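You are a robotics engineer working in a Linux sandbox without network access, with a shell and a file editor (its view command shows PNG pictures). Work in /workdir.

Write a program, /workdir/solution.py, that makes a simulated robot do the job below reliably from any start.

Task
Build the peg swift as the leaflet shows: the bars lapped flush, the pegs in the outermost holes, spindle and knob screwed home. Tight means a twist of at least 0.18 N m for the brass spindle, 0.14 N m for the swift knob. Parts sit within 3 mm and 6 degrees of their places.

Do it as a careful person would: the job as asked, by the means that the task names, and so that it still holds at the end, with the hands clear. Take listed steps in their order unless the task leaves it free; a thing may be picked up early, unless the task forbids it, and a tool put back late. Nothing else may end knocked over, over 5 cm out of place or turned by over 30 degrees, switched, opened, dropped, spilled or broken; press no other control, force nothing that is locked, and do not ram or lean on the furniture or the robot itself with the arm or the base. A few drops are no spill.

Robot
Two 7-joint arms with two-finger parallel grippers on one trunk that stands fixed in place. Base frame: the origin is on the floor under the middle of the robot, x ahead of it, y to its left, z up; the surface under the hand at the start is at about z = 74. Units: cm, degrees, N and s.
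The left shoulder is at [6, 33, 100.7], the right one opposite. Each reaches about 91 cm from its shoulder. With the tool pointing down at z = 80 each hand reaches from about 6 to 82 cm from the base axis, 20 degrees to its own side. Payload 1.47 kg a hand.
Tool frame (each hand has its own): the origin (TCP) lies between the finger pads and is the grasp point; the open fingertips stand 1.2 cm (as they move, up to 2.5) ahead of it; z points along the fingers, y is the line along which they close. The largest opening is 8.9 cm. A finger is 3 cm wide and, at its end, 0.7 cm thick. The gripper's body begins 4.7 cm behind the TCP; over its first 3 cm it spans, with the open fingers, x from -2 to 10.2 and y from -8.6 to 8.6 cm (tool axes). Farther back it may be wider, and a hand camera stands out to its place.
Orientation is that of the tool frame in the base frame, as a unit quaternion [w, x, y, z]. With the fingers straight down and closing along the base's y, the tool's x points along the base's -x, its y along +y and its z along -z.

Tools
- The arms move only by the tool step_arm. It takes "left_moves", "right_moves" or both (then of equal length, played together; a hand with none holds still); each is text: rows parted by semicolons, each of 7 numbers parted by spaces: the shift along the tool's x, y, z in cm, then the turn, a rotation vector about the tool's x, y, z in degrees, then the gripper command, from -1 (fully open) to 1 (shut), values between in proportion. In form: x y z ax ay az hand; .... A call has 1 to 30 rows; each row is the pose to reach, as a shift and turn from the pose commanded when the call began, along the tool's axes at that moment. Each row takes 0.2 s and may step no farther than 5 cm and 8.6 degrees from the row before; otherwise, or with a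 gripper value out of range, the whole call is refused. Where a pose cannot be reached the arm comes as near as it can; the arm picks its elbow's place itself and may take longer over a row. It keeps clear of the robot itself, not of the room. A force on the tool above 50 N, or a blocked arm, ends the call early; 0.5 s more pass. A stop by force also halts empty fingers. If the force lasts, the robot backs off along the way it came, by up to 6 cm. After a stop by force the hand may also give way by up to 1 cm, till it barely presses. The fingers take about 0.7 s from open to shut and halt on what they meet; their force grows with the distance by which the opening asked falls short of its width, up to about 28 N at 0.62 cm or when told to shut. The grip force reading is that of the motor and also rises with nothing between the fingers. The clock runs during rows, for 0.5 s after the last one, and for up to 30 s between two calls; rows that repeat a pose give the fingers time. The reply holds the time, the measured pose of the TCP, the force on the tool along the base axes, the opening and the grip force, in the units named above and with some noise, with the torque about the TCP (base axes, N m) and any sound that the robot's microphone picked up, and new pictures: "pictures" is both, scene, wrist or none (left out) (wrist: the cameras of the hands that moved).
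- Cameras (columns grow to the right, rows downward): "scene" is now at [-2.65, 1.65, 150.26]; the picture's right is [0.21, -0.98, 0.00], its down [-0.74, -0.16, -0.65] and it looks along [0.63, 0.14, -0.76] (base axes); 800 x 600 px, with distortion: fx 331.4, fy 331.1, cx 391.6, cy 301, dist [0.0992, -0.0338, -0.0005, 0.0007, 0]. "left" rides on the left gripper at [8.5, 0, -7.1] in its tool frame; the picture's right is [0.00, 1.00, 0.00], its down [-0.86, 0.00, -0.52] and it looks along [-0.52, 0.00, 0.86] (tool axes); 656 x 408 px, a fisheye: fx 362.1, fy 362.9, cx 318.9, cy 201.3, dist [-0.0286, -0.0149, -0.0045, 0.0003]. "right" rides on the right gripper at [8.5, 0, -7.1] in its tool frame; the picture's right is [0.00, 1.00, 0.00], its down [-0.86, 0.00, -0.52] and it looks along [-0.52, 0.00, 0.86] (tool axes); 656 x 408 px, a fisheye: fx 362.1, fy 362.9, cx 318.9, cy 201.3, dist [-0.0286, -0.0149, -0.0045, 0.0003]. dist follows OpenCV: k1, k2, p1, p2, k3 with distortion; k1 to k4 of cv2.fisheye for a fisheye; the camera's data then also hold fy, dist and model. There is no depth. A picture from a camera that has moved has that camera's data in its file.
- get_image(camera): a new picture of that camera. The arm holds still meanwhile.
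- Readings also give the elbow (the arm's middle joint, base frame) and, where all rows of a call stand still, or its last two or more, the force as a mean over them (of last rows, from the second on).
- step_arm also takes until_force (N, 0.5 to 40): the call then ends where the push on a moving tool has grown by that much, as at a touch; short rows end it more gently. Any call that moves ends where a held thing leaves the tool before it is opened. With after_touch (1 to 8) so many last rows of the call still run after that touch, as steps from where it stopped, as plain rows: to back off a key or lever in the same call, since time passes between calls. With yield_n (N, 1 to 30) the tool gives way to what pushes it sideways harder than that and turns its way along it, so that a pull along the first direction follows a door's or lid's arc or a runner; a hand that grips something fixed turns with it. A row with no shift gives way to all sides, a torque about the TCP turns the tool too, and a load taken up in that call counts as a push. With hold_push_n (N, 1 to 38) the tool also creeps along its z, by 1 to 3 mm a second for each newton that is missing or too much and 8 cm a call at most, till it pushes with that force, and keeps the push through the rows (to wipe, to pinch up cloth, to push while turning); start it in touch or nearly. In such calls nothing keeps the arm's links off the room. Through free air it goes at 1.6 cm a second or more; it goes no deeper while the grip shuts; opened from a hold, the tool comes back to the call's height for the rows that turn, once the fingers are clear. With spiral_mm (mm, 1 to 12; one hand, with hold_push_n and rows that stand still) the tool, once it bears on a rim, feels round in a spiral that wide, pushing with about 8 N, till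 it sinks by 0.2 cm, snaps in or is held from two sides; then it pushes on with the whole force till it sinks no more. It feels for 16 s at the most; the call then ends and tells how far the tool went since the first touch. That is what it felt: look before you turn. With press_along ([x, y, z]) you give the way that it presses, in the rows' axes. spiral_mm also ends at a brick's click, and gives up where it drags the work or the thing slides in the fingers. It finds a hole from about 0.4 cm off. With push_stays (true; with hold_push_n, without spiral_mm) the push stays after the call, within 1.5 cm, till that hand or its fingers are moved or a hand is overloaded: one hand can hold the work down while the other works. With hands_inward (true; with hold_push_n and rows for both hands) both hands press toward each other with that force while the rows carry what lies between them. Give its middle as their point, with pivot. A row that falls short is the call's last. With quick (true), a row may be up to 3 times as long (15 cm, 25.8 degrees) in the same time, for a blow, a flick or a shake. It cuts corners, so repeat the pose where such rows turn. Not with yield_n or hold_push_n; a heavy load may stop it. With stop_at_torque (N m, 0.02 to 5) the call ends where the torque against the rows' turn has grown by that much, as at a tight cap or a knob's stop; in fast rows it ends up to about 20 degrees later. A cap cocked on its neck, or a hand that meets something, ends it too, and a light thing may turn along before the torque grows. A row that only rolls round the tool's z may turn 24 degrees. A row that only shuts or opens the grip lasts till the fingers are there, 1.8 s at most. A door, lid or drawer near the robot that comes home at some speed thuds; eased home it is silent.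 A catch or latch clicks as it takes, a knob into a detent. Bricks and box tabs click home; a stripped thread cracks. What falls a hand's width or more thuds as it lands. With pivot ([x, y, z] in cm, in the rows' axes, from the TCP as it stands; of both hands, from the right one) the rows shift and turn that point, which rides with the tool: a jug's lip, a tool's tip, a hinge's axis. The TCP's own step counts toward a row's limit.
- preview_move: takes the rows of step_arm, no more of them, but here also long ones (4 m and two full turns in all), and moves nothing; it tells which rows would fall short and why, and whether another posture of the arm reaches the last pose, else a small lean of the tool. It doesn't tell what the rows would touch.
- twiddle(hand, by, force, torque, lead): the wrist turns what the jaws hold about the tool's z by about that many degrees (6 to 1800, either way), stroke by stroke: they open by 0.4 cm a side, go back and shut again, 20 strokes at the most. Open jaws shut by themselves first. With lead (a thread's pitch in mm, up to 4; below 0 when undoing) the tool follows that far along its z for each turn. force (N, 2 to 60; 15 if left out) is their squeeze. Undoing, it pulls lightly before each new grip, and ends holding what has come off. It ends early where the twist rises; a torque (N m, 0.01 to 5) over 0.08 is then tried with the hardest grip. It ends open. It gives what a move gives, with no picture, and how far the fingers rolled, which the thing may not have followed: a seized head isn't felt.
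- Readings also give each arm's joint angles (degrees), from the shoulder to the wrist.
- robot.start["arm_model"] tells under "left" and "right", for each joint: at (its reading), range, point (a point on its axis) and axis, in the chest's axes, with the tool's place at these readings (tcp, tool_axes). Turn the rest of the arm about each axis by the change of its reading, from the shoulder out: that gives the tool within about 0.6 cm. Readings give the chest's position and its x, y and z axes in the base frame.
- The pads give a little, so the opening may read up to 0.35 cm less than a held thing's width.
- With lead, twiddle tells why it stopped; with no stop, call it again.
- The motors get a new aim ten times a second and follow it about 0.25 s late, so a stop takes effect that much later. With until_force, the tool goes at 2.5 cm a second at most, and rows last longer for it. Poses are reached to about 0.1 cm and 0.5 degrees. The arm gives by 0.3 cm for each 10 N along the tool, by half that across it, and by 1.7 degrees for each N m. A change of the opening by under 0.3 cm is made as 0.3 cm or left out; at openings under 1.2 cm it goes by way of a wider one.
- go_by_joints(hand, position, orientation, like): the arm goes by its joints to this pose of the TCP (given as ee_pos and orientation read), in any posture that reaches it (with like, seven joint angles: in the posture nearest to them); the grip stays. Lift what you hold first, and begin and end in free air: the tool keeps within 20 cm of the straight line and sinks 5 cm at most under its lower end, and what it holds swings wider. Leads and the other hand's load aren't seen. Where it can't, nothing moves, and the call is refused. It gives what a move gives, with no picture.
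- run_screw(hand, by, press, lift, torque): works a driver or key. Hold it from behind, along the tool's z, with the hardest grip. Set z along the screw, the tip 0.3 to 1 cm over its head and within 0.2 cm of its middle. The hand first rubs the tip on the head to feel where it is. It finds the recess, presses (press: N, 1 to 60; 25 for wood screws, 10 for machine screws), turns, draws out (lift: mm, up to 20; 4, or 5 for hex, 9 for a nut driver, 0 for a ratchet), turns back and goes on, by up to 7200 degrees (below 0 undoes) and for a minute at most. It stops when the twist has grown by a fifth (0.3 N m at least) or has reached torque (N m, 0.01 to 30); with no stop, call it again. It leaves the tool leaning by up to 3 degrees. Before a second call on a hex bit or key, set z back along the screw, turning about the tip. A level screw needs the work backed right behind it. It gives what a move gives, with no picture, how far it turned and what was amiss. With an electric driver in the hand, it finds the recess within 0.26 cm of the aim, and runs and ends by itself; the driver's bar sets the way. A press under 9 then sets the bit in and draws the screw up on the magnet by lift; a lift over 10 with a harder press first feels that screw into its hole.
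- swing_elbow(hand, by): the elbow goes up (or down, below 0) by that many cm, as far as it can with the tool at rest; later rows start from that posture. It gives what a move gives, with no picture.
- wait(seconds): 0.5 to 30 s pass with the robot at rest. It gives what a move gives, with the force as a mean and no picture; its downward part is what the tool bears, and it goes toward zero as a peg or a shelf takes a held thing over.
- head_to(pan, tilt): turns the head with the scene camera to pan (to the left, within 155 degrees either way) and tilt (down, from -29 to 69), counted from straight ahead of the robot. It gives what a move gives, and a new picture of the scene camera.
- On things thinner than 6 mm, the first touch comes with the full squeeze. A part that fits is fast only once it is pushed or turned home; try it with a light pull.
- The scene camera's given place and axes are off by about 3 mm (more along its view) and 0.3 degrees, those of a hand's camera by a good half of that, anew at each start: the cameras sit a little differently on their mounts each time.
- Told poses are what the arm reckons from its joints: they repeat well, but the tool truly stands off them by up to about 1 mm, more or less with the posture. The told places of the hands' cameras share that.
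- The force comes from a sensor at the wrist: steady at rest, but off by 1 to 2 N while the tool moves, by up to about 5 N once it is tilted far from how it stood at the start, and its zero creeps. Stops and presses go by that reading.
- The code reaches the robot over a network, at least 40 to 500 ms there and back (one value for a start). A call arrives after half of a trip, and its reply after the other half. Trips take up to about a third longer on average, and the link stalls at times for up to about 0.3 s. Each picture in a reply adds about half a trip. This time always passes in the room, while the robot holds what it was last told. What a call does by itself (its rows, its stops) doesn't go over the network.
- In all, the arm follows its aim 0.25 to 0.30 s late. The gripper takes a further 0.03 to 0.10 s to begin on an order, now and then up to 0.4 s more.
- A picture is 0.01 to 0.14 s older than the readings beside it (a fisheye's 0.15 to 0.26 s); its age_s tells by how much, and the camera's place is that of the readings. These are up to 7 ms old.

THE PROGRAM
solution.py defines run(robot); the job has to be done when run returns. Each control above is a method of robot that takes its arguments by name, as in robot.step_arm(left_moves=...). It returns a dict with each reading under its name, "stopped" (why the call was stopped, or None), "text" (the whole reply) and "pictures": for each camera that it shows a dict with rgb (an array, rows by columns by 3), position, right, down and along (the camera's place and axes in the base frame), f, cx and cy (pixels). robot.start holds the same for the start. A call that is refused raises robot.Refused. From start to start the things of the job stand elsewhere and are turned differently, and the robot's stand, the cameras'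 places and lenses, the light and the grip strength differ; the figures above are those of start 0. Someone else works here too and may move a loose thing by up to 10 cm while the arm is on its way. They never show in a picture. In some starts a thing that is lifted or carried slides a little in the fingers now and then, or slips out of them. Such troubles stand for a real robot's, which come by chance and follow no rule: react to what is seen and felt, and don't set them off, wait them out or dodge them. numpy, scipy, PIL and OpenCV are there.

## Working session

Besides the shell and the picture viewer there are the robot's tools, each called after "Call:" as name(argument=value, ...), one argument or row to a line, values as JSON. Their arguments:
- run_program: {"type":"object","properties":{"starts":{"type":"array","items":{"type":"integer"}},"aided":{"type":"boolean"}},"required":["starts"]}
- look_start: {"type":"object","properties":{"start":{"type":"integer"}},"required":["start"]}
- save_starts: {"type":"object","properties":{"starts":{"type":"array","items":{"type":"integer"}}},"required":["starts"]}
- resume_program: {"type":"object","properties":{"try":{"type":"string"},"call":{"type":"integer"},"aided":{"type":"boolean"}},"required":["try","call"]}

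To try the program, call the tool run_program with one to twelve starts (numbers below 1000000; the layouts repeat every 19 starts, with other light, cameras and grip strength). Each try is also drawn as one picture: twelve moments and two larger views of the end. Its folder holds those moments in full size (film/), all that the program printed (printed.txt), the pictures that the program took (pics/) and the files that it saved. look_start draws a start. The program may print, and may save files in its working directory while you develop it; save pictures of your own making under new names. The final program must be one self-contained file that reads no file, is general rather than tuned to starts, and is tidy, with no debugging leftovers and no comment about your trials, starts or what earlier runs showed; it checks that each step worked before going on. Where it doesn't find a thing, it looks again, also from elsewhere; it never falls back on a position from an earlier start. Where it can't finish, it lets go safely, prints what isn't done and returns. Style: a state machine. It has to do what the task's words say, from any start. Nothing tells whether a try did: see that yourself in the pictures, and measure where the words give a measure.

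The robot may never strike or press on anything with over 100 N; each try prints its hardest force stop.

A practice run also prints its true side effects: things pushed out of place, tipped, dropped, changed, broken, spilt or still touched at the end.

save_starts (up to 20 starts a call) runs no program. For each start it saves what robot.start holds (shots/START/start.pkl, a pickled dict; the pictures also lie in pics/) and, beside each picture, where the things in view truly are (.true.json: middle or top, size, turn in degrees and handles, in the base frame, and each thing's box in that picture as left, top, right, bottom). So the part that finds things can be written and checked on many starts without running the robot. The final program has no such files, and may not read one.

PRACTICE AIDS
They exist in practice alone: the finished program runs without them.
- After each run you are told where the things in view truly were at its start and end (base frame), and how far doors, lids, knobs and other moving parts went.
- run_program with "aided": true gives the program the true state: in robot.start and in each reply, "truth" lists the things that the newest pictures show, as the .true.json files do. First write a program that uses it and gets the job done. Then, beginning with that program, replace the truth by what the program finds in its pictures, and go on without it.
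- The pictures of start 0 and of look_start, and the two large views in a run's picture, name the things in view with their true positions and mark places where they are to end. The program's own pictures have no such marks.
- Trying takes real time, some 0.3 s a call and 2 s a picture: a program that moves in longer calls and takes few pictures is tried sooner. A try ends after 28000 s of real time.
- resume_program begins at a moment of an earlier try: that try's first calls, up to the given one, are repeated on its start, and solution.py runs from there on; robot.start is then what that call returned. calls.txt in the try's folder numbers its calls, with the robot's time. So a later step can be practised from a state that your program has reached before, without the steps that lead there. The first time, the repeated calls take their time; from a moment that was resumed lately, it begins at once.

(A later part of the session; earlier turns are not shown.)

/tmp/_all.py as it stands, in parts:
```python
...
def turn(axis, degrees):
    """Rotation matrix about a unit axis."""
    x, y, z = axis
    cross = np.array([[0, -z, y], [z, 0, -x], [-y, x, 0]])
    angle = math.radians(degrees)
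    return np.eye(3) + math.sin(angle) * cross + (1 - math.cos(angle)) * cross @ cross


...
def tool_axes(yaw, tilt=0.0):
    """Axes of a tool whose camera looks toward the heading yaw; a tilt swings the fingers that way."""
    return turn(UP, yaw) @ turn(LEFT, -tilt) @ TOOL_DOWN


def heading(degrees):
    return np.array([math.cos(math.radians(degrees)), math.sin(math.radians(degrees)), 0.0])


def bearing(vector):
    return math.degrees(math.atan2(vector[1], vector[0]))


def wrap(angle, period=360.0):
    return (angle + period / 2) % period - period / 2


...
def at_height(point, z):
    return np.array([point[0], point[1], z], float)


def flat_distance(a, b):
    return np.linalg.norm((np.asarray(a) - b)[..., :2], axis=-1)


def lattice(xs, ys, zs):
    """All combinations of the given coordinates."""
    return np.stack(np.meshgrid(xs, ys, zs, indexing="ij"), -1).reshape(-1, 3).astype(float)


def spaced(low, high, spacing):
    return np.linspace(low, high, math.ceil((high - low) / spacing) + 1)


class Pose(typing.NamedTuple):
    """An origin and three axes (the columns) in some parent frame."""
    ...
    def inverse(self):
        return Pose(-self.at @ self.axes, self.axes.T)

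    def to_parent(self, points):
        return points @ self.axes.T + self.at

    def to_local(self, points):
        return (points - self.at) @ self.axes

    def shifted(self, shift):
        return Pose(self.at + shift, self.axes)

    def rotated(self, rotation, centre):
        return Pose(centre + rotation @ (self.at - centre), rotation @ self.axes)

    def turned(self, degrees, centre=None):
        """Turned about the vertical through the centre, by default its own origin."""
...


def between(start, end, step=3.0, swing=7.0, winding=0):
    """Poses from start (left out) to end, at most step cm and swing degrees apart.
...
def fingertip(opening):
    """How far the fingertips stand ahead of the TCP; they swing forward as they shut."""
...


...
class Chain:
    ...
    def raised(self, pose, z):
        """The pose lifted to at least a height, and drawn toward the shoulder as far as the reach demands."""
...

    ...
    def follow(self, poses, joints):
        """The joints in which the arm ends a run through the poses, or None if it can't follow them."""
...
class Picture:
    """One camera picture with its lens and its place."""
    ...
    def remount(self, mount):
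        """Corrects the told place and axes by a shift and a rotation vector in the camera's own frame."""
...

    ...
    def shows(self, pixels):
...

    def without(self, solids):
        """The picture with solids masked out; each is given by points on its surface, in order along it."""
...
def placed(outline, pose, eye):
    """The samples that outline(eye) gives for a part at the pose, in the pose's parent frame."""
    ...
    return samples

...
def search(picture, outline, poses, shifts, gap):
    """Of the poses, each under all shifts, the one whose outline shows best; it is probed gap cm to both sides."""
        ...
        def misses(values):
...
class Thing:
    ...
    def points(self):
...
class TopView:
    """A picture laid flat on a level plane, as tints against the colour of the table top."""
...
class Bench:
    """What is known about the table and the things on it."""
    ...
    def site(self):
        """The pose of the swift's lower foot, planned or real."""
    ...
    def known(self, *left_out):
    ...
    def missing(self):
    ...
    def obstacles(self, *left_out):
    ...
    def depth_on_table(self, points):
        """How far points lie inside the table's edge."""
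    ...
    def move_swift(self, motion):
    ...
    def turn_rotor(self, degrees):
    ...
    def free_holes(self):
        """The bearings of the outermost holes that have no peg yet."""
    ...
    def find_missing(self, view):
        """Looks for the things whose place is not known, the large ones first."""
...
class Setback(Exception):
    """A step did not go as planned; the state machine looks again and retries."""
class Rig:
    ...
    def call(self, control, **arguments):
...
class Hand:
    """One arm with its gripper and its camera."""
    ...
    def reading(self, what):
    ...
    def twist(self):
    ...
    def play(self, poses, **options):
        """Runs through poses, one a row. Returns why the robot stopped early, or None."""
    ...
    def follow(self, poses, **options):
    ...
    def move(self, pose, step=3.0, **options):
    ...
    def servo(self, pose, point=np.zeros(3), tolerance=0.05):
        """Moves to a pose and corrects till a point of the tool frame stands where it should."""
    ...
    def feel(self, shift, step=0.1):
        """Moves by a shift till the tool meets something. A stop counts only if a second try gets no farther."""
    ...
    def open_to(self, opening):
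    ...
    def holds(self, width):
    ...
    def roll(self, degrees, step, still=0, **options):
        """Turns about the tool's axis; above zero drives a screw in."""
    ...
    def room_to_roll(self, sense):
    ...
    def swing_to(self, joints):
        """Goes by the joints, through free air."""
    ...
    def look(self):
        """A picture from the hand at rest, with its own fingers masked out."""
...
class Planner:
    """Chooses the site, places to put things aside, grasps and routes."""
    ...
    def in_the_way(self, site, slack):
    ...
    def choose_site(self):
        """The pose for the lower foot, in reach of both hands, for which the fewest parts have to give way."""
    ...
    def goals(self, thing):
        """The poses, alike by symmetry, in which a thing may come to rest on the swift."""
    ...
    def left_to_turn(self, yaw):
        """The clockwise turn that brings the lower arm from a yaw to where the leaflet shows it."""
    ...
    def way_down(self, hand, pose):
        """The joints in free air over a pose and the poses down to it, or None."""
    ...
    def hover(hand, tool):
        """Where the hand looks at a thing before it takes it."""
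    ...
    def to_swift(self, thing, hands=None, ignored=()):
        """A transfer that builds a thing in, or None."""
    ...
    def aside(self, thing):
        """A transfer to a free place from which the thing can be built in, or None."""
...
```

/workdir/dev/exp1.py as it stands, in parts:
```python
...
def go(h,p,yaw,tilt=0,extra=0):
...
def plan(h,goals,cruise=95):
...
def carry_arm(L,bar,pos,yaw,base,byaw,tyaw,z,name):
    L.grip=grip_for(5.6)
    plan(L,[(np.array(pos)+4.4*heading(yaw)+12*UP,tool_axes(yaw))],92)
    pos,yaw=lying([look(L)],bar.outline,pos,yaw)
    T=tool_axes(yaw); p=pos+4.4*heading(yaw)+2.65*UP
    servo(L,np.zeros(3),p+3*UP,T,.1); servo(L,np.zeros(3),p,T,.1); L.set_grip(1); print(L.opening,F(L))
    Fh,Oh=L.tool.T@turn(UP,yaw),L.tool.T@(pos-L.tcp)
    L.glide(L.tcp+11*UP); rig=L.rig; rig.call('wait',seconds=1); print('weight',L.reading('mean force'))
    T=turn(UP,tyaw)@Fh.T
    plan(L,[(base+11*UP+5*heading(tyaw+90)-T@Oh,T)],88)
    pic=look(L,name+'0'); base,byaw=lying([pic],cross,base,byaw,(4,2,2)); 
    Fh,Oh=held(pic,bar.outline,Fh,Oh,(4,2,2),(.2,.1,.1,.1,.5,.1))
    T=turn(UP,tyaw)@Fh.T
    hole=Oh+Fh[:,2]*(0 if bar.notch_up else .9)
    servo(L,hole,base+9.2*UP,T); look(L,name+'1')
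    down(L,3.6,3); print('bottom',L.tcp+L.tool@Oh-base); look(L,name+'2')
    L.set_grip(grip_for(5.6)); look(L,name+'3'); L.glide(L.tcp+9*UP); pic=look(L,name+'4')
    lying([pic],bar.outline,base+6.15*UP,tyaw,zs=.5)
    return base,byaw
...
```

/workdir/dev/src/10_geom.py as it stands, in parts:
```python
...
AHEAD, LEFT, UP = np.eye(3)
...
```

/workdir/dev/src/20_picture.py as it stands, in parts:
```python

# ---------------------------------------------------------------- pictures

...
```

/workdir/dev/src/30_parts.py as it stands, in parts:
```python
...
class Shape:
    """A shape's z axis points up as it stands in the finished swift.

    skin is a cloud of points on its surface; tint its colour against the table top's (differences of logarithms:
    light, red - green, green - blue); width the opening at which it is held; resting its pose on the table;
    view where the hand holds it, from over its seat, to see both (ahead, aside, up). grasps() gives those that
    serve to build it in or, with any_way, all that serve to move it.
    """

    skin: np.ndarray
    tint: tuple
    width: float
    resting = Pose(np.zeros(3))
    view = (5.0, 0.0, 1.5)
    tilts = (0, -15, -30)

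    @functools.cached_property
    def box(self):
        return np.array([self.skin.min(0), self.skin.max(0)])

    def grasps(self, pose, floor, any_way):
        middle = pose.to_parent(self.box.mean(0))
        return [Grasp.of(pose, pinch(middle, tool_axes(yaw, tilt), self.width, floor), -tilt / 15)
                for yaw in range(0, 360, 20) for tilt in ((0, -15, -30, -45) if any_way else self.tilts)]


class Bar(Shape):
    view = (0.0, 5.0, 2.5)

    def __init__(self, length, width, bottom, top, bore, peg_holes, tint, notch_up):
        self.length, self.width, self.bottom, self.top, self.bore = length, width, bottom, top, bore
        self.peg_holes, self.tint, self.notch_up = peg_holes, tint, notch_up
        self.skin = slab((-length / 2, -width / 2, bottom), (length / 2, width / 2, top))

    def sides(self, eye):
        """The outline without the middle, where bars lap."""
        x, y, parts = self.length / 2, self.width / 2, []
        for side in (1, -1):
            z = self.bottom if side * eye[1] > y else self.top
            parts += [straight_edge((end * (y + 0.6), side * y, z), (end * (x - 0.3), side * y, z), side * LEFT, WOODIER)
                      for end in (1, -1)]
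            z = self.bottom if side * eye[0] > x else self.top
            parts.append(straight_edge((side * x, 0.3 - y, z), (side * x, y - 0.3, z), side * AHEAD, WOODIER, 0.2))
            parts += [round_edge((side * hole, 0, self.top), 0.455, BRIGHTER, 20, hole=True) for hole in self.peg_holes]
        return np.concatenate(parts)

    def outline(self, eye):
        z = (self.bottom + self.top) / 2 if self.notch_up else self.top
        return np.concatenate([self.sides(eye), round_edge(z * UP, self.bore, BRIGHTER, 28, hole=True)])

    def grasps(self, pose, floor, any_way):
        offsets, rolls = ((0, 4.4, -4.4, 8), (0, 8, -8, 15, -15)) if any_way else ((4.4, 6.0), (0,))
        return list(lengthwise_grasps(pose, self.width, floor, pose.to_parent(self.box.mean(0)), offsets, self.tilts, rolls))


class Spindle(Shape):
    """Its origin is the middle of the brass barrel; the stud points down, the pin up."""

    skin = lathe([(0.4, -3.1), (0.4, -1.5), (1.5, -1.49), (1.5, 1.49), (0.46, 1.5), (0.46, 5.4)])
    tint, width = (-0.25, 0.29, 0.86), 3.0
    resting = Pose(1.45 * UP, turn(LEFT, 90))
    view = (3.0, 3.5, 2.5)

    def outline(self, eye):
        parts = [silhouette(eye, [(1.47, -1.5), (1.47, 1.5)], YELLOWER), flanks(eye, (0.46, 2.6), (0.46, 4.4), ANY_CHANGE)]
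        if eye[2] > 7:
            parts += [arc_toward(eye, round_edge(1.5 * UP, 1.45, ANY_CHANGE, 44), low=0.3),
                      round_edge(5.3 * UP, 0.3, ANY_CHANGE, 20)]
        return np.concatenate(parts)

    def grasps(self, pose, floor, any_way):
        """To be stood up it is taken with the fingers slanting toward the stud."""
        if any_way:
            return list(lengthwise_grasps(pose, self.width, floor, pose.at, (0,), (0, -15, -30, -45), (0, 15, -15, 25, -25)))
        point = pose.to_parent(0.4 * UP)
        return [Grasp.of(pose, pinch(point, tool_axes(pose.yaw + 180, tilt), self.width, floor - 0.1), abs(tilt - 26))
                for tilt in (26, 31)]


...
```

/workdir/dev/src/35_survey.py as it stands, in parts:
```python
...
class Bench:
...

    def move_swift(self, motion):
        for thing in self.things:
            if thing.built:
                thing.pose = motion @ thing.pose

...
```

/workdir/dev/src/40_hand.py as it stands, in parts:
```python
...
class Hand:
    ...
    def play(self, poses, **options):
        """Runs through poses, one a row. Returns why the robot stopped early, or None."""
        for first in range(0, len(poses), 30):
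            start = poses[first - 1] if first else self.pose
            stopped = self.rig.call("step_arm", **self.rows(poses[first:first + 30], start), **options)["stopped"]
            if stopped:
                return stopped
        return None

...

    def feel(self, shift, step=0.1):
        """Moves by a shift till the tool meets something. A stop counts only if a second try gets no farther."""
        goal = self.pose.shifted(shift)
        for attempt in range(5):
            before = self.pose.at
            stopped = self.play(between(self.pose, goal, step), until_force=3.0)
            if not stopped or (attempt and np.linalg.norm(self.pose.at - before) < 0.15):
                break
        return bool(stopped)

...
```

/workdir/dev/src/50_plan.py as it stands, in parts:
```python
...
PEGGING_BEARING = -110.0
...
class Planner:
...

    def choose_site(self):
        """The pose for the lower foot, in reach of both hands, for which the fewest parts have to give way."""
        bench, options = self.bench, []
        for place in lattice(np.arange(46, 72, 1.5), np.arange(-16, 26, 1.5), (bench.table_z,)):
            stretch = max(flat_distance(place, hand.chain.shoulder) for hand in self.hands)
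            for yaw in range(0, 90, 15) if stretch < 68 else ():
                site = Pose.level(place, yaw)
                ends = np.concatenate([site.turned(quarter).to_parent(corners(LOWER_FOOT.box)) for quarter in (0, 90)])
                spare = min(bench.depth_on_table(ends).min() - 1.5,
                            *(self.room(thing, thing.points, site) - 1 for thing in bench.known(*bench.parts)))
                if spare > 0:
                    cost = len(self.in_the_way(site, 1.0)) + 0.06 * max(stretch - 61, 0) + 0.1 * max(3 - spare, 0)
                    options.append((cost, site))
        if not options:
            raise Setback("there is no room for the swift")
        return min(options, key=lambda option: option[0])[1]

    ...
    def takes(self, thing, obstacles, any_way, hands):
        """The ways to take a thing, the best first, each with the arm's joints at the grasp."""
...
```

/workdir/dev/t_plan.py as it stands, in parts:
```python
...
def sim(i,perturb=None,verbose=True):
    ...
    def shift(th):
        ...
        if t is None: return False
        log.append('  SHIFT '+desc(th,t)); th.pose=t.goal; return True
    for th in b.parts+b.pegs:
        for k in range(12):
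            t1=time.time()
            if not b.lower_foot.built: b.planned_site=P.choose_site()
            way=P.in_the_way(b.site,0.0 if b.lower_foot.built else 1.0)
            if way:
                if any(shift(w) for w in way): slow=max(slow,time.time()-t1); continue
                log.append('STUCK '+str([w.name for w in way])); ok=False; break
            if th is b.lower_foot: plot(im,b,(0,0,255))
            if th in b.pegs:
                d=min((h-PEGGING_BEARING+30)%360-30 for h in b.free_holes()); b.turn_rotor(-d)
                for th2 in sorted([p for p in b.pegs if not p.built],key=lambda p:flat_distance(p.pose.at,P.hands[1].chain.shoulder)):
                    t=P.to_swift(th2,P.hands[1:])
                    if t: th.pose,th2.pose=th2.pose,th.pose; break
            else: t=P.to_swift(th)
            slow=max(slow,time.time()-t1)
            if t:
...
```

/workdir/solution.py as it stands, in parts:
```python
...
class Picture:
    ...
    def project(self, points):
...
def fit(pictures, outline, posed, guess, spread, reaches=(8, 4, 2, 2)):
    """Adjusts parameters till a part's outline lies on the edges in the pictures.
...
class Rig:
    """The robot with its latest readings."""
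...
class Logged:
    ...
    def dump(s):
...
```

```bash
cd /workdir && cat > dev/src/60_skills.py <<'EOF'


# ---------------------------------------------------------------- seeing

def level_fit(pictures, outline, pose, spread=(1.0, 1.0, 0.01, 3.0), reaches=(8, 4, 2, 2)):
    """Fits a shift and a turn about the vertical. Returns the pose and the share of the outline that shows."""
    def posed(values):
        return pose.shifted(values[:3]).turned(values[3])

    values, share = fit(pictures, outline, posed, spread, reaches)
    return posed(values), share


def find_near(picture, outline, pose, turns, distance=2.1):
    """Like level_fit, for a pose that is known only to within a distance and some turns."""
    steps = spaced(-distance, distance, 0.3)
    return level_fit([picture], outline, search(picture, outline, map(pose.turned, turns), lattice(steps, steps, (0,)), 0.25))


def lapped(bars):
    """The outline of one bar, or of two lapped ones, in the frame of the lower."""
    def outline(eye):
        return np.concatenate([placed(bar.shape.outline if bar is bars[-1] else bar.shape.sides,
                                      bars[0].pose.inverse() @ bar.pose, eye) for bar in bars])
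    return outline


class Sight:
    """Keeps the bench up to date from the cameras' pictures."""

    LEAST_SHARE = 0.35

    def __init__(self, rig, bench):
        self.rig, self.bench = rig, bench
        self.scene_offset = np.zeros(3)

    def scene(self, pan, tilt):
        picture = Picture(self.rig.call("head_to", pan=pan, tilt=tilt)["pictures"]["scene"])
        picture.camera = picture.told.shifted(self.scene_offset)
        return picture

    def mount(self, pictures, bar):
        """How a hand camera truly sits, from pictures of a bar with the hand turned all round."""
        pose, _ = find_near(pictures[0], bar.shape.outline, bar.pose, bar.shape.turns)

        def posed(values):
            for picture in pictures:
                picture.remount(values[3:])
            return pose.shifted(values[0] * AHEAD + values[1] * LEFT).turned(values[2])

        values, share = fit(pictures, bar.shape.outline, posed, (1, 1, 3) + (0.2,) * 6, (16, 8, 4, 2, 2))
        if share < 0.6:
            raise Setback("the pictures of a hand camera do not agree")
        found = posed(values)
        self.scene_offset += found.at - bar.pose.at
        self.bench.shift_all(found.at - bar.pose.at)
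        return values[3:]

    def uncovered(self, picture, things, level):
        """The picture without the other parts, as far as they stand above a level."""
        others = [part.points for part in self.bench.known(*things, self.bench.rack, self.bench.leaflet)]
        return picture.without([points[points[:, 2] > level] for points in others])

    def locate(self, picture, thing):
        """Finds a loose thing near the place where it was last seen."""
        pose, share = find_near(picture, thing.shape.outline, thing.pose, thing.shape.turns)
        if share < self.LEAST_SHARE:
            raise Setback(f"the {thing.name} is not where it was")
        thing.pose = pose

    def locate_bars(self, picture, bars, turns):
        """Where the lower of some lapped bars of the swift now is."""
        old, outline = bars[0].pose, lapped(bars)
        picture = self.uncovered(picture, bars, old.at[2] + bars[0].shape.top + 0.3)
        pose, share = max(level_fit([picture], outline, old), find_near(picture, outline, old, turns, 1.2),
                          key=lambda found: found[1])
        if share < self.LEAST_SHARE:
            raise Setback("the swift is not where it was")
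        return pose

    def locate_feet(self, picture):
        feet = [foot for foot in self.bench.feet if foot.built]
        self.bench.move_swift(self.locate_bars(picture, feet, (-4, -2, 0, 2, 4)) @ self.bench.site.inverse())

    def locate_swift(self, picture):
        """Finds the swift by its topmost bars."""
        arms = [arm for arm in self.bench.arms if arm.built]
        if arms:
            pose = self.locate_bars(picture, arms, range(-44, 45, 2))
            self.bench.move_swift(Pose(at_height(pose.at - arms[0].pose.at, 0)))
            self.bench.turn_rotor(wrap(pose.yaw - arms[0].pose.yaw))
        elif self.bench.lower_foot.built:
            self.locate_feet(picture)

    def rise_of(self, picture, thing):
        """How far a part of the swift stands above the height at which it is thought to be."""
        picture = self.uncovered(picture, [thing], thing.points[:, 2].max() + 0.3)
        start = search(picture, thing.shape.outline, [thing.pose], lattice((0,), (0,), spaced(-0.4, 2.4, 0.1)), 0.15)
        pose, share = level_fit([picture], thing.shape.outline, start, (0.02, 0.02, 0.5, 1.0), (4, 2, 2))
        if share < self.LEAST_SHARE:
            raise Setback(f"the {thing.name} does not show on the swift")
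        return pose.at[2] - thing.pose.at[2]

    @staticmethod
    def in_hand(picture, tool, shape, held):
        """A load's pose in the hand, allowing for a slide between the pads."""
        def posed(values):
            return held.rotated(turn(LEFT, values[2]), np.zeros(3)).shifted(values[0] * AHEAD + values[1] * UP)

        values, share = fit([picture], shape.outline, lambda values: tool @ posed(values), (0.3, 0.1, 1.5))
        return posed(values) if share > Sight.LEAST_SHARE else held


# ---------------------------------------------------------------- handling the parts

@dataclasses.dataclass
class Load:
    """A thing in a hand, with its pose there and the way it came."""

    hand: Hand
    thing: Thing
    held: Pose
    route: list

    @property
    def pose(self):
        return self.hand.pose @ self.held


class Builder:
    """The skills that the steps are made of."""

    NUDGES = ((0, 0), (0, 0), (0.17, 0), (-0.17, 0), (0, 0.17), (0, -0.17), (0.2, 0.2), (-0.2, -0.2), (0.2, -0.2), (-0.2, 0.2))

    def __init__(self, robot):
        self.rig = Rig(robot)
        self.left, self.right = self.hands = [Hand(self.rig, name) for name in ("left", "right")]
        self.bench = Bench(table_z=74.0)
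        self.sight = Sight(self.rig, self.bench)
        self.planner = Planner(self.bench, self.hands)
        self.load = None

    # -- moving the empty hands

    def park(self, *hands):
        for hand in hands:
            hand.rise(self.planner.free_air)
            hand.swing_to(hand.PARKED)

    def approach(self, hand, pose):
        """Brings an empty hand to a pose, by way of free air unless it is nearly there."""
        way = self.planner.way_down(hand, pose)
        if way is None:
            raise Setback(f"the {hand.name} hand can't reach {pose.at.round()}")
        joints, poses = way
        if np.linalg.norm(hand.pose.at - pose.at) < 4 and abs(hand.joints[6] - joints[6]) < 40:
            hand.move(pose)
        else:
            hand.rise(self.planner.free_air)
            hand.swing_to(joints)
            hand.follow(poses)

    def nearest_hand(self, place):
        return min(self.hands, key=lambda hand: flat_distance(hand.chain.shoulder, place))

    def upright(self, hand, place, height, turned=0.0):
        """The hand pointing down at a height over the table, its wrist turned so far from the middle of its range."""
        return Pose(at_height(place, self.bench.table_z + height), tool_axes(bearing(hand.chain.shoulder - place) + turned))

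    # -- looking round

    def survey(self):
        """Finds all things with the scene camera; the hand cameras look for what it misses."""
        bench = self.bench
        self.park(*self.hands)
        last_seen = {thing: thing.pose.at for thing in bench.known()}
        bench.survey(self.sight.scene(8, 48))
        hints = [last_seen[thing] for thing in bench.missing() if thing in last_seen]
        for place in [*hints, *lattice((52, 76), (-40, -12, 16, 44), (0,))]:
            if bench.missing():
                hand = self.nearest_hand(place)
                self.approach(hand, hand.chain.raised(self.upright(hand, place, 0), self.planner.free_air))
                bench.find_missing(TopView(hand.look(), bench.table_z + 1.0))
                self.park(hand)

    def touch_table(self):
        """Measures the table's height with a light touch on a bare spot."""
        bench = self.bench
        spots = lattice(np.arange(46, 66, 2.0), np.arange(-40, 41, 2.0), (0,))
        gaps = spatial.KDTree(bench.obstacles()[:, :2]).query(spots[:, :2])[0]
        spot = spots[np.argmax(np.minimum(gaps, 2 * bench.depth_on_table(spots)).clip(max=14) - np.abs(spots[:, 1]) / 20)]
        hand = self.nearest_hand(spot)
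        hand.open_to(3.0)
        self.approach(hand, self.upright(hand, spot, 6.0))
        if not hand.feel(-7 * UP, 0.2):
            raise Setback("the table is not where it should be")
        bench.table_z = hand.pose.at[2] - fingertip(3.0)

    def calibrate_camera(self, hand):
        ends = [(arm, arm.pose.to_parent(end * 14 * AHEAD)) for arm in self.bench.arms if arm.pose for end in (1, -1)]
        if not ends:
            raise Setback("the swift's arms are nowhere to be seen")
        arm, place = min(ends, key=lambda end: flat_distance(end[1], hand.chain.shoulder))
        views = [hand.chain.raised(self.upright(hand, place, 14.0, turned), 0) for turned in (-135, -45, 45, 135)]
        hand.open_to(hand.WIDEST)
        self.approach(hand, views[0])
        pictures = []
        for view in views:
            hand.move(view)
            pictures.append(hand.look())
        hand.mount = self.sight.mount(pictures, arm)
        self.park(hand)

    # -- taking, carrying and setting down

    def take(self, thing, plan):
        """Takes a thing as plan() says, planning anew after a close look. Returns the transfer."""
        hand = None
        for close_look in (True, False):
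            transfer = plan()
            if transfer is None:
                raise Setback(f"there is no way to take the {thing.name}")
            if hand not in (None, transfer.hand):
                self.park(hand)
            hand, tool = transfer.hand, thing.pose @ transfer.grasp.tool
            hand.open_to(transfer.opening)
            self.approach(hand, self.planner.hover(hand, tool))
            if close_look:
                self.sight.locate(hand.look(), thing)
        hand.servo(tool.shifted(2.5 * UP))
        if hand.feel(-2.5 * UP, 0.4, force=8.0):
            raise Setback(f"the fingers met something at the {thing.name}")
        hand.servo(tool, tolerance=0.08)
        hand.open_to(0)
        if not hand.holds(thing.shape.width):
            raise Setback(f"the fingers missed the {thing.name}")
        held = tool.inverse() @ hand.pose @ hand.pose.inverse() @ tool @ transfer.grasp.held
        self.load = Load(hand, thing, held, [hand.pose] + transfer.route)
        hand.look()
        return transfer

    def carry(self):
        hand, route = self.load.hand, self.load.route
        hand.move(hand.pose.shifted(2.5 * UP), step=0.6)
        hand.follow(route[2:])

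    def check_load(self):
        """Takes a picture and finds the load in it. Returns the picture."""
        load = self.load
        if not load.hand.holds(load.thing.shape.width):
            raise Setback(f"the {load.thing.name} has slipped out")
        picture = load.hand.look()
        load.held = self.sight.in_hand(picture, load.hand.pose, load.thing.shape, load.held)
        load.thing.pose = load.pose
        return picture

    def let_go(self):
        load, self.load = self.load, None
        load.thing.pose = load.pose
        load.hand.open_to(load.thing.shape.width + 2 * FINGER_GAPS[1])
        load.hand.move(load.hand.pose @ Pose(-4 * UP), step=1.0)

    def set_down(self, pose):
        """Lowers the load to a resting pose on the table and lets go."""
        self.load.hand.servo((pose @ self.load.held.inverse()).shifted(UP))
        self.load.hand.feel(-2 * UP)
        self.let_go()

    def put_aside(self, thing):
        """Moves a loose thing to a free place from which it can be built in. Returns whether there is one."""
        if self.planner.aside(thing) is None:
            return False
        transfer = self.take(thing, lambda: self.planner.aside(thing))
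        self.carry()
        self.check_load()
        self.set_down(transfer.goal)
        return True

    def put_back(self):
        """Takes the load back the way it came."""
        load = self.load
        hand = load.hand
        nearest = np.argmin([np.linalg.norm(pose.at - hand.pose.at) for pose in load.route[1:]]) + 1
        hand.play(between(hand.pose, hand.pose.shifted(max(load.route[nearest].at[2] - hand.pose.at[2], 0) * UP), 1.0))
        hand.follow(load.route[nearest:0:-1])
        hand.servo(load.route[0].shifted(2 * UP))
        hand.feel(-2.5 * UP)
        self.let_go()

    def recover(self):
        """Leaves both hands empty, and clear of the things."""
        if self.load and self.load.hand.holds(self.load.thing.shape.width):
            try:
                self.put_back()
            except Setback:
                self.load.hand.feel(-20 * UP, 0.4)
        self.load = None
        for hand in self.hands:
            if hand.asked_opening == 0:
                hand.open_to(min(hand.opening + 1.2, hand.WIDEST))
        self.park(*self.hands)

    # -- building

    def lower_in(self, planned):
        """Lowers the load into its place on the swift, till it rests there."""
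        load, bench = self.load, self.bench
        hand, thing, view = load.hand, load.thing, load.hand.pose
        drop = thing.entry - thing.rest
        for nudge in self.NUDGES:
            self.sight.locate_swift(self.check_load())
            goal = min(self.planner.goals(thing), key=lambda goal: abs(wrap(goal.yaw - planned.yaw)))
            place = goal.shifted(drop * UP + bench.site.axes[:, :2] @ nudge) @ load.held.inverse()
            tip = load.held.to_parent(thing.shape.box[0, 2] * UP)
            hand.move(place.shifted(UP))
            hand.servo(place, tip)
            touched = hand.feel(-(drop + 0.6) * UP)
            if touched and abs(load.pose.at[2] - goal.at[2]) < 0.3:
                return
            hand.move(place.shifted(UP), step=0.5)
            hand.move(view)
        raise Setback(f"the {thing.name} does not go into its place")

    def built_in(self, thing, height):
        """Notes a thing as part of the swift once a picture shows it at its height."""
        hand = self.load.hand
        self.let_go()
        goal = min(self.planner.goals(thing), key=lambda goal: abs(wrap(goal.yaw - thing.pose.yaw)))
        thing.pose = goal.shifted((height - thing.rest) * UP)
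        rise = self.sight.rise_of(hand.look(), thing)
        if abs(rise) > 0.35:
            raise Setback(f"the {thing.name} stands {rise:.1f} cm off its height")
        thing.built = True

    def start_thread(self):
        """Screws the load on for most of a turn and tries it with a light pull."""
        hand = self.load.hand
        hand.roll(min(hand.room_to_roll(1), 270), 4, hold_push_n=6)
        hand.play([hand.pose.shifted(0.15 * UP)] * 2)
        if not hand.feel(0.6 * UP, 0.05, force=2.0):
            raise Setback(f"the {self.load.thing.name} has not caught its thread")

    def stroke(self, hand, wanted, least):
        """Turns what the hand grips as far as the wrist allows. Returns whether it has become tight."""
        zero, twists = hand.steady_twist(), [0.0]
        while hand.room_to_roll(1) > 3:
            if twists[-1] < 0.11:
                hand.roll(min(hand.room_to_roll(1), 90), 3, hold_push_n=6, stop_at_torque=0.1)
            else:
                hand.roll(2.5, 2.5, still=3, hold_push_n=11)
            twists.append(hand.steady_twist() - zero)
            if twists[-1] > wanted or sum(twist > least for twist in twists) > 5:
                return True
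        return False

    def screw_home(self, thing, grip_height, needed):
        """Screws a part down, stroke by stroke, till it takes more than the needed twist."""
        bench = self.bench
        hand, opening = self.nearest_hand(bench.site.at), thing.shape.width + 1.6
        hand.open_to(opening)
        self.approach(hand, self.upright(hand, bench.site.at, grip_height + 6, 140))
        for _ in range(12):
            self.sight.locate_swift(hand.look())
            hand.servo(Pose(at_height(bench.site.at, bench.table_z + grip_height), tool_axes(hand.pose.yaw)))
            hand.open_to(0)
            if not hand.holds(thing.shape.width):
                raise Setback(f"the fingers missed the {thing.name}")
            tight = self.stroke(hand, needed + 0.08, needed + 0.04)
            hand.open_to(opening)
            hand.move(hand.pose.shifted(4 * UP), step=1.0)
            hand.roll(-hand.room_to_roll(-1), 20)
            if tight:
                break
        else:
            raise Setback(f"the {thing.name} does not get tight")
        picture = hand.look()
        self.sight.locate_swift(picture)
        thing.pose = Pose(at_height(thing.pose.at, bench.table_z + thing.seat), thing.pose.axes)
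        if self.sight.rise_of(picture, thing) > 0.25:
            raise Setback(f"the {thing.name} is tight but not home")

    def astride(self, end, height):
        """The left hand's pose over the arm that points to a bearing."""
        return Pose(at_height(self.bench.site.at + 11.0 * heading(end), self.bench.table_z + height), tool_axes(end))

    def look_at_rotor(self):
        self.approach(self.left, self.astride(PEGGING_BEARING + 180, 20.0))
        picture = self.left.look()
        self.sight.locate_swift(picture)
        return picture

    def spin(self, end, degrees):
        """Turns the arms clockwise by the one that points to a bearing; the left hand ends holding that one."""
        hand = self.left
        hand.open_to(LOWER_ARM.width + 1.4)
        self.approach(hand, self.astride(end, 14.0))
        self.sight.locate_swift(hand.look())
        start = end + wrap(self.bench.lower_arm.pose.yaw - end, 90)
        hand.servo(self.astride(start, 12.0))
        if hand.feel(-3.0 * UP, 0.4, force=5.0):
            raise Setback("the fingers met the swift's arm")
        hand.follow([self.astride(start + share * (end - degrees - start), 9.0)
                     for share in np.linspace(0, 1, 2 + int(abs(degrees) / 3))])
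        hand.servo(self.astride(end - degrees, 9.0))
        hand.open_to(0)
        self.bench.turn_rotor(end - degrees - start)
        if not hand.holds(LOWER_ARM.width):
            raise Setback("the fingers missed the swift's arm")

    def release_rotor(self):
        self.left.open_to(LOWER_ARM.width + 1.4)
        self.left.move(self.left.pose.shifted(4 * UP), step=1.0)

    def push_peg_home(self):
        """Pushes the peg in while the left hand keeps the arm's other end at its height."""
        left, right, peg = self.left, self.right, self.load.thing
        level, zero = left.pose.at[2], right.steady_force()[2] - 3.0
        for _ in range(25):
            steps = ((left, (level - left.pose.at[2]) * UP), (right, -0.15 * UP))
            self.rig.call("step_arm", **{name: rows for hand, step in steps
                                         for name, rows in hand.rows([hand.pose.shifted(step)] * 4, hand.pose).items()})
            force, rise = right.reading("mean force")[2] - zero, self.load.pose.at[2] - self.bench.table_z - peg.seat
            if force > 17 or rise < -0.5 or (force > 10 and rise < 0.15):
                break
EOF
cat > dev/src/70_machine.py <<'EOF'


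# ---------------------------------------------------------------- the state machine

class State(enum.Enum):
    """The states in their order, each with what it gets done."""

    CALIBRATE = "finding the table and setting up the cameras"
    LOWER_FOOT = "laying down the lower foot"
    UPPER_FOOT = "lapping the upper foot over it"
    SPINDLE = "standing the spindle in the feet"
    TIGHTEN_SPINDLE = "screwing the spindle home"
    WASHER = "putting on the washer"
    LOWER_ARM = "putting on the lower arm"
    UPPER_ARM = "lapping the upper arm over it"
    KNOB = "starting the knob on its thread"
    TIGHTEN_KNOB = "screwing the knob home"
    PEGS = "setting the pegs in the outermost holes"
    ALIGN = "turning the arms as the leaflet shows them"
    DONE = "done"
    GIVE_UP = "giving up"


class Machine:
    """Each state has an action, which returns True once the state's work is done and checked."""

    MOST_SETBACKS = 6
    MOST_ROUNDS = 24

    def __init__(self, robot):
        self.builder = Builder(robot)
        self.bench, self.planner = bench, _ = self.builder.bench, self.builder.planner
        self.actions = {
            State.CALIBRATE: self.calibrate,
            State.LOWER_FOOT: lambda: self.build_in(bench.lower_foot),
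            State.UPPER_FOOT: lambda: self.build_in(bench.upper_foot),
            State.SPINDLE: lambda: self.build_in(bench.spindle),
            State.TIGHTEN_SPINDLE: lambda: self.tighten(bench.spindle, 5.6, 0.18),
            State.WASHER: lambda: self.build_in(bench.washer),
            State.LOWER_ARM: lambda: self.build_in(bench.lower_arm),
            State.UPPER_ARM: lambda: self.build_in(bench.upper_arm),
            State.KNOB: lambda: self.build_in(bench.knob),
            State.TIGHTEN_KNOB: lambda: self.tighten(bench.knob, 11.3, 0.14),
            State.PEGS: self.set_peg,
            State.ALIGN: self.align,
        }

    def run(self, state=State.CALIBRATE):
        while state not in (State.DONE, State.GIVE_UP):
            state = self.work_through(state)
        self.clear_hands()

    def work_through(self, state):
        """Repeats a state's action, each time after a new survey, and returns the state that follows."""
        order, setbacks = list(self.actions) + [State.DONE], 0
        for _ in range(self.MOST_ROUNDS):
            try:
                self.builder.survey()
                if self.actions[state]():
                    print(f"Done: {state.value}.")
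                    return order[order.index(state) + 1]
            except Setback as setback:
                print(f"While {state.value}: {setback}.")
                self.clear_hands()
                setbacks += 1
                if setbacks == self.MOST_SETBACKS:
                    break
        print("Not done: " + "; ".join(step.value for step in order[order.index(state):-1]) + ".")
        return State.GIVE_UP

    def clear_hands(self):
        try:
            self.builder.recover()
        except Setback as setback:
            print(f"While clearing the hands: {setback}.")

    def calibrate(self):
        self.builder.touch_table()
        self.builder.survey()
        for hand in self.builder.hands:
            self.builder.calibrate_camera(hand)
        return True

    def made_way(self):
        """Puts aside one part that lies in the swift's way or out of easy reach. Returns whether there was one."""
        begun = self.bench.lower_foot.built
        if not begun:
            self.bench.planned_site = self.planner.choose_site()
        intruders = self.planner.in_the_way(self.bench.site, 0.0 if begun else 1.0)
        if any(map(self.builder.put_aside, intruders + self.planner.out_of_reach())):
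            return True
        if intruders:
            raise Setback(f"the {intruders[0].name} is in the way")
        return False

    def build_in(self, thing):
        builder = self.builder
        if thing.pose is None:
            raise Setback(f"the {thing.name} is nowhere to be seen")
        if self.made_way() or (self.planner.to_swift(thing) is None and builder.put_aside(thing)):
            return False
        transfer = builder.take(thing, lambda: self.planner.to_swift(thing))
        builder.carry()
        builder.lower_in(transfer.goal)
        if thing is self.bench.knob:
            builder.start_thread()
        builder.built_in(thing, thing.rest)
        return True

    def tighten(self, thing, grip_height, needed):
        self.builder.screw_home(thing, grip_height, needed)
        return True

    def set_peg(self):
        """The left hand turns a free hole to the right hand and holds the arm against its push."""
        builder, bench = self.builder, self.bench
        builder.look_at_rotor()
        degrees = min((hole - PEGGING_BEARING + 30) % 360 - 30 for hole in bench.free_holes())
        builder.spin(PEGGING_BEARING + 180 + degrees % 90 + 90 * (degrees > 60) * (degrees % 90 < 30), degrees)
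        pegs = sorted((peg for peg in bench.known() if peg in bench.pegs and not peg.built),
                      key=lambda peg: flat_distance(peg.pose.at, bench.site.at))
        peg = next((peg for peg in pegs if self.planner.to_swift(peg, [builder.right])), None)
        if peg is None:
            raise Setback("there is no peg to take")
        transfer = builder.take(peg, lambda: self.planner.to_swift(peg, [builder.right]))
        builder.carry()
        builder.lower_in(transfer.goal)
        builder.push_peg_home()
        builder.built_in(peg, peg.seat)
        builder.release_rotor()
        return not bench.free_holes()

    def align(self):
        builder, bench = self.builder, self.bench
        builder.sight.locate_feet(builder.look_at_rotor())
        degrees = self.planner.left_to_turn(bench.lower_arm.pose.yaw)
        if degrees < 2.5:
            return True
        degrees = min(degrees, 90)
        middle = PEGGING_BEARING + 225
        builder.spin(middle + degrees / 2 + wrap(bench.lower_arm.pose.yaw - middle - degrees / 2, 90), degrees)
        builder.release_rotor()
        return False


def run(robot):
    Machine(robot).run()
EOF
```

```text
(no output)
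```

```bash
cd /workdir && python - <<'EOF'
def sub(p,a,b):
    s=open(p).read(); assert s.count(a)==1,(p,a,s.count(a)); open(p,'w').write(s.replace(a,b))
H='dev/src/40_hand.py'
sub(H,'''    @property
    def twist(self):
        return self.reading("moment")[2]
''','''    def steady(self, what):
        """The upward part of a force or a torque, as a mean over some readings at rest."""
        return np.mean([self.rig.call("wait", seconds=0.5)[f"{self.name}_{what}"][2] for _ in range(3)])
''')
sub(H,"def feel(self, shift, step=0.1):","def feel(self, shift, step=0.1, force=3.0):")
sub(H,"until_force=3.0)","until_force=force)")
S='dev/src/60_skills.py'
sub(S,"        held = tool.inverse() @ hand.pose @ hand.pose.inverse() @ tool @ transfer.grasp.held\n","        held = transfer.grasp.held.shifted(hand.pose.to_local(tool.at) * (1, 0, 1))\n")
sub(S,"zero, twists = hand.steady_twist(), [0.0]",'zero, twists = hand.steady("moment"), [0.0]')
sub(S,"hand.steady_twist() - zero",'hand.steady("moment") - zero')
sub(S,"right.steady_force()[2] - 3.0",'right.steady("contact_force") - 3.0')
sub(S,'''    def spin(self, end, degrees):
        """Turns the arms clockwise by the one that points to a bearing; the left hand ends holding that one."""
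        hand = self.left
''','''    def spin(self, degrees, near):
        """Turns the arms clockwise; the left hand ends holding the one that then points near a bearing."""
        hand = self.left
        end = near + degrees + wrap(self.bench.lower_arm.pose.yaw - near - degrees, 90)
''')
M='dev/src/70_machine.py'
sub(M,'''        builder.spin(PEGGING_BEARING + 180 + degrees % 90 + 90 * (degrees > 60) * (degrees % 90 < 30), degrees)
''','''        if degrees > 110:
            builder.spin(90, PEGGING_BEARING + 180)
            builder.release_rotor()
            return False
        builder.spin(degrees, PEGGING_BEARING + 180)
''')
sub(M,'''        degrees = min(degrees, 90)
        middle = PEGGING_BEARING + 225
        builder.spin(middle + degrees / 2 + wrap(bench.lower_arm.pose.yaw - middle - degrees / 2, 90), degrees)
''','''        degrees = min(degrees, 90)
        builder.spin(degrees, PEGGING_BEARING + 225 - degrees / 2)
''')
sub('dev/src/35_survey.py','''    def move_swift(self, motion):''','''    def shift_all(self, shift):
        for thing in self.known():
            thing.pose = thing.pose.shifted(shift)

    def move_swift(self, motion):''')
P='dev/src/30_parts.py'
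sub(P,"    tilts = (0, -15, -30)\n\n    @functools","    tilts = (0, -15, -30)\n    turns = (0,)\n\n    @functools")
sub(P,"    view = (0.0, 5.0, 2.5)\n","    view = (0.0, 5.0, 2.5)\n    turns = (-3, -1.5, 0, 1.5, 3)\n")
sub(P,"    view = (3.0, 3.5, 2.5)\n","    view = (3.0, 3.5, 2.5)\n    turns = range(-180, 180, 6)\n")
sub('dev/src/50_plan.py','''    def choose_site(self):''','''    def out_of_reach(self):
        """The loose parts that no hand can take in a way that serves to build them in."""
        return [thing for thing in self.bench.parts if thing.pose and not thing.built
                and not any(self.takes(thing, np.zeros((0, 3)), False, self.hands))]

    def choose_site(self):''')
sub('dev/t_plan.py',"            if way:\n                if any(shift(w) for w in way): slow=max(slow,time.time()-t1); continue\n","            if any(shift(w) for w in way+P.out_of_reach()): slow=max(slow,time.time()-t1); continue\n            if way:\n")
EOF
cat > dev/tail.py <<'EOF'


# ---- development only
import pickle as _pk, base64 as _b64, zlib as _zl, traceback as _tb, time as _tm, sys as _sys
np.set_printoptions(precision=2, suppress=True, linewidth=170)
_D = dict(log=[], n=0, pics=[], tag='', builder=None, fits=[], states={})
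_oc = Rig.call
def _call(self, control, **kw):
    try: o = _oc(self, control, **kw)
    except Setback as e:
        _D['log'].append((control, kw, {'refused': str(e)})); raise
    _D['n'] += 1
    _D['log'].append((control, kw, {k: v for k, v in o.items() if k != 'pictures'}))
    _D['last'] = o.get('pictures')
    if o.get('sound'): print('   [%d] SOUND' % _D['n'], o['sound'])
    if o.get('stopped') and 'changed by as much' not in o['stopped'] and 'torque grew' not in o['stopped']: print('   [%d] STOP' % _D['n'], o['stopped'][:150])
    return o
Rig.call = _call
def _state(b):
    return dict(table_z=b.bench.table_z, edges=b.bench.table_edges, site=b.bench.planned_site and tuple(b.bench.planned_site),
                things=[(t.pose and tuple(t.pose), t.built) for t in b.bench.things], offset=b.sight.scene_offset.copy(),
                mounts=[h.mount for h in b.hands], asked=[h.asked_opening for h in b.hands],
                load=b.load and (b.bench.things.index(b.load.thing), tuple(b.load.held)))
def _keep(name, pic, hand=None):
    P = dict(_D['last'][name]); P['rgb'] = cv2.imencode('.png', np.asarray(P['rgb'])[..., ::-1], [cv2.IMWRITE_PNG_COMPRESSION, 1])[1].tobytes()
    pic.number = _D['n']
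    _D['pics'].append(dict(n=_D['n'], name=name, data=P, who=_sys._getframe(2).f_code.co_name, tag=_D['tag'], state=_state(_D['builder']),
                           tool=hand and tuple(hand.pose), opening=hand and hand.opening, mount=hand and hand.mount))
_ol = Hand.look
def _look(self):
    p = _ol(self); _keep(self.name, p, self); return p
Hand.look = _look
_os = Sight.scene
def _scene(self, *a):
    p = _os(self, *a); _keep('scene', p); return p
Sight.scene = _scene
_of = fit
def fit(pictures, outline, posed, spread, reaches=(8, 4, 2, 2)):
    v, sh = _of(pictures, outline, posed, spread, reaches)
    f = _sys._getframe(1); names = []
    while f.f_code.co_name in ('level_fit', 'find_near'): names.append(f.f_code.co_name); f = f.f_back
    pose = posed(v); pic = pictures[-1]
    uv = pic.project(placed(outline, pose, pic.camera.at)[:, 0])
    who = f.f_code.co_name + '/' + f.f_back.f_code.co_name
    _D['fits'].append(dict(n=pic.number, who=who, uv=uv.astype(np.float32), ok=pic.shows(uv), share=sh, v=v, pose=tuple(pose)))
    print('   [%d] fit %s share %.2f' % (pic.number, who, sh), v, '->', pose.at, '%.1f' % pose.yaw)
    return v, sh
def _wrap(cls, name, show):
    o = getattr(cls, name)
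    def f(self, *a, **k):
        r = o(self, *a, **k); t = show(self, r, *a)
        if t: print('   [%d] %s %s' % (_D['n'], name, t))
        return r
    setattr(cls, name, f)
_wrap(Hand, 'feel', lambda s, r, *a: '%s %s tcp %s' % (s.name, r, s.pose.at) + (' load z %.2f' % (_D['builder'].load.pose.at[2] - _D['builder'].bench.table_z) if _D['builder'].load else ''))
_wrap(Hand, 'steady', lambda s, r, *a: '%s %.3f j7 %.0f z %.2f' % (a[0], r, s.joints[6], s.pose.at[2] - _D['builder'].bench.table_z))
_wrap(Builder, 'take', lambda s, r, *a: '%s %s at %s yaw %.0f open %.2f held %s goal %s' % (a[0].name, r.hand.name, a[0].pose.at, r.hand.pose.yaw, r.hand.opening, s.load.held.at, r.goal.at))
_wrap(Builder, 'touch_table', lambda s, r: '%.2f' % s.bench.table_z)
_wrap(Builder, 'push_peg_home', lambda s, r: 'L %s %s R %s rise %.2f' % (s.left.pose.at, s.left.reading('mean force'), s.right.reading('mean force'), s.load.pose.at[2] - s.bench.table_z - 7.98))
_wrap(Sight, 'rise_of', lambda s, r, *a: '%s %.2f' % (a[1].name, r))
_wrap(Builder, 'survey', lambda s, r: 't %.0f cpu %.0f missing %s' % (s.rig.readings['clock'], _tm.process_time(), [t.name for t in s.bench.missing()]))
_osv = Builder.survey
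def _survey(self):
    self.park(*self.hands)
    if _sys._getframe(1).f_code.co_name == 'work_through':
        st = _sys._getframe(1).f_locals['state']; _D['tag'] = st.name
        _D['states'][_D['n']] = (st.name, _state(self)); print('== %s at call %d' % (st.name, _D['n']))
        if st.name == _STOP: raise KeyboardInterrupt
    _osv(self)
Builder.survey = _survey
def run(robot):
    m = Machine(robot); b = _D['builder'] = m.builder; first = State.CALIBRATE
    if _RESUME:
        _D['n'], name, s = _pk.loads(_zl.decompress(_b64.b64decode(_RESUME))); first = State[name]
        b.bench.table_z, b.bench.table_edges, b.sight.scene_offset = s['table_z'], s['edges'], s['offset']
        b.bench.planned_site = s['site'] and Pose(*s['site'])
        for t, (p, built) in zip(b.bench.things, s['things']): t.pose, t.built = p and Pose(*p), built
        for h, mo, a in zip(b.hands, s['mounts'], s['asked']): h.mount, h.asked_opening = mo, a
    n0 = _D['n']
    try: m.run(first)
    except KeyboardInterrupt: print('stopped on purpose')
    except Exception: _tb.print_exc(file=_sys.stdout)
    finally:
        _pk.dump((n0, _D['log']), open('log.pkl', 'wb')); _pk.dump({k: _D[k] for k in ('pics', 'fits', 'states')}, open('dev.pkl', 'wb'))
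    robot.head_to(pan=8, tilt=48)
EOF
cat > dev/build.py <<'EOF'
"""build.py [final] | [stop=STATE] [resume=RUNDIR:CALL]"""
import glob,sys,pickle,base64,zlib
a=dict(x.split('=') if '=' in x else (x,1) for x in sys.argv[1:])
s=''.join(open(f).read() for f in sorted(glob.glob('/workdir/dev/src/*.py')))
if 'final' not in a:
    r=None
    if 'resume' in a:
        d,n=a['resume'].split(':'); st=pickle.load(open('/workdir/runs/'+d+'/dev.pkl','rb'))['states'][int(n)]
        r=base64.b64encode(zlib.compress(pickle.dumps((int(n),*st)))).decode()
    s+=open('/workdir/dev/tail.py').read()+'_RESUME=%r\n_STOP=%r\n'%(r,a.get('stop'))
compile(s,'solution.py','exec'); open('/workdir/solution.py','w').write(s); print(len(s.splitlines()),'lines')
EOF
sed -i 's/^n=0$/n=st if isinstance(st,int) else 0/' dev/lg.py
python dev/build.py stop=WASHER; timeout 560 python dev/t_plan.py; python -m pyflakes solution.py 2>&1 | head
```

```text
1938 lines
0 ok site [59.5  8. ] 15 shifts ['washer', 'upper arm', 'spindle'] 4s max 1
1 ok site [55.   6.5] -165 shifts ['lower arm', 'upper arm', 'knob', 'lower foot'] 5s max 1
2 ok site [56.5  2. ] -180 shifts ['upper arm', 'knob'] 3s max 1
3 ok site [55.  2.] 45 shifts ['lower arm', 'upper arm', 'spindle'] 4s max 1
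4 ok site [58.   3.5] 45 shifts ['upper arm', 'knob', 'upper foot', 'spindle'] 4s max 1
5 ok site [61.  -2.5] 30 shifts ['upper arm'] 2s max 1
6 ok site [61.   0.5] 45 shifts ['spindle', 'lower arm', 'upper arm', 'upper foot', 'knob', 'knob'] 5s max 1
7 ok site [55.  8.] -135 shifts ['upper foot', 'lower arm', 'upper arm'] 3s max 1
8 ok site [55.  -2.5] 45 shifts ['upper arm'] 2s max 1
9 ok site [55. 14.] -180 shifts ['upper arm', 'knob', 'spindle'] 3s max 1
10 ok site [56.5 12.5] -180 shifts ['upper arm', 'knob'] 2s max 1
11 ok site [58.  2.] -135 shifts ['lower arm', 'upper arm'] 3s max 1
12 ok site [52. -7.] 45 shifts ['spindle', 'knob', 'spindle'] 3s max 1
13 ok site [58.   0.5] 15 shifts ['upper arm', 'spindle', 'knob'] 3s max 1
14 ok site [59.5  0.5] 15 shifts ['upper arm', 'knob', 'spindle'] 3s max 1
15 ok site [58.  8.] 0 shifts ['upper arm', 'spindle', 'knob'] 3s max 1
16 ok site [55.   3.5] -165 shifts ['spindle', 'upper arm', 'knob'] 3s max 1
17 ok site [58.   0.5] 0 shifts ['upper arm', 'knob', 'spindle', 'washer'] 4s max 1
18 ok site [61. -1.] 30 shifts ['upper arm', 'knob', 'spindle'] 3s max 1
python3.13: No module named pyflakes
```

Call:
run_program(
  starts=[8],
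)

```text
start 8: the program ran to its end; ended at 693 s after 346 calls; force stops 0; side effects: none; picture: runs/026_start8/film.png
truly, at the start (base frame, cm): 
truly, at the end (base frame, cm): lower swift foot middle [55.1, -0.9, 75.1], turned -135.0 degrees; swift cross foot middle [55.1, -0.9, 75.1], turned -45.0 degrees; nylon spacer middle [59.9, -16.9, 74.5], turned -135.0 degrees; swift arm middle [48.7, 34.6, 74.9], turned -89.0 degrees; swift arm middle [54.0, 45.9, 74.9], turned -89.0 degrees; swift peg middle [69.0, -26.4, 80.0], turned -97.0 degrees; swift peg middle [75.9, -27.2, 80.0], turned -97.0 degrees; swift peg middle [68.3, -32.4, 80.0], turned -97.0 degrees; swift peg middle [75.2, -33.2, 80.0], turned -97.0 degrees; brass spindle middle [57.9, -28.3, 75.5], turned 128.0 degrees; swift knob middle [62.7, -30.2, 75.1], turned 146.0 degrees
 73.95] 45.4
   [256] fit locate_bars/locate_feet share 0.99 [-0.   -0.02  0.    0.02] -> [54.95 -0.93 73.95] 45.4
   [264] feel left True tcp [51.87  2.15 76.68] load z -0.07
   [267] fit rise_of/f share 0.96 [ 0.07 -0.02  0.02  0.  ] -> [55.02 -0.94 73.94] -44.6
   [267] rise_of upper foot -0.08
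Done: lapping the upper foot over it.
== SPINDLE at call 270
   [271] survey t 505 cpu 38 missing []
   [275] fit locate/take share 0.57 [-0.13 -0.14 -0.01  0.99] -> [ 70.29 -12.36  75.43] -145.0
   [279] feel right False tcp [ 70.22 -12.38  76.76]
   [282] take spindle right at [ 70.29 -12.36  75.43] yaw 35 open 2.96 held [0.   0.   1.37] goal [ 58.   -28.    75.47]
   [285] fit in_hand/check_load share 0.65 [-0.22  0.13  0.3 ] -> [ 58.09 -27.81  79.28] -145.2
   [292] feel right True tcp [ 58.06 -28.04  78.59] load z 3.08
== SPINDLE at call 297
   [298] survey t 557 cpu 44 missing []
   [302] fit locate/take share 0.28 [ 0.24 -0.08 -0.   -6.42] -> [ 57.84 -28.7   77.1 ] -61.6
While standing the spindle in the feet: the spindle is not where it was.
== SPINDLE at call 305
   [306] survey t 579 cpu 48 missing []
   [310] fit locate/take share 0.23 [ 0.05  0.22 -0.   -4.56] -> [ 56.82 -28.68  77.1 ] 30.2
While standing the spindle in the feet: the spindle is not where it was.
== SPINDLE at call 313
   [314] survey t 602 cpu 52 missing []
   [318] fit locate/take share 0.26 [ 0.24 -0.1   0.   -6.66] -> [ 57.85 -28.72  77.1 ] -61.9
While standing the spindle in the feet: the spindle is not where it was.
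== SPINDLE at call 321
   [322] survey t 625 cpu 56 missing []
   [326] fit locate/take share 0.24 [ 0.09  0.21 -0.   -4.92] -> [ 56.86 -28.68  77.1 ] 29.9
While standing the spindle in the feet: the spindle is not where it was.
== SPINDLE at call 329
   [330] survey t 647 cpu 60 missing []
   [334] fit locate/take share 0.27 [ 0.24 -0.12  0.   -6.41] -> [ 57.84 -28.73  77.1 ] -61.6
While standing the spindle in the feet: the spindle is not where it was.
== SPINDLE at call 337
   [338] survey t 670 cpu 64 missing []
   [342] fit locate/take share 0.27 [ 0.22 -0.11  0.   -6.27] -> [ 57.83 -28.72  77.1 ] -61.5
While standing the spindle in the feet: the spindle is not where it was.
Not done: standing the spindle in the feet; screwing the spindle home; putting on the washer; putting on the lower arm; lapping the upper arm over it; starting the knob on its thread; screwing the knob home; setting the pegs in the outermost holes; turning the arms as the leaflet shows them.
```

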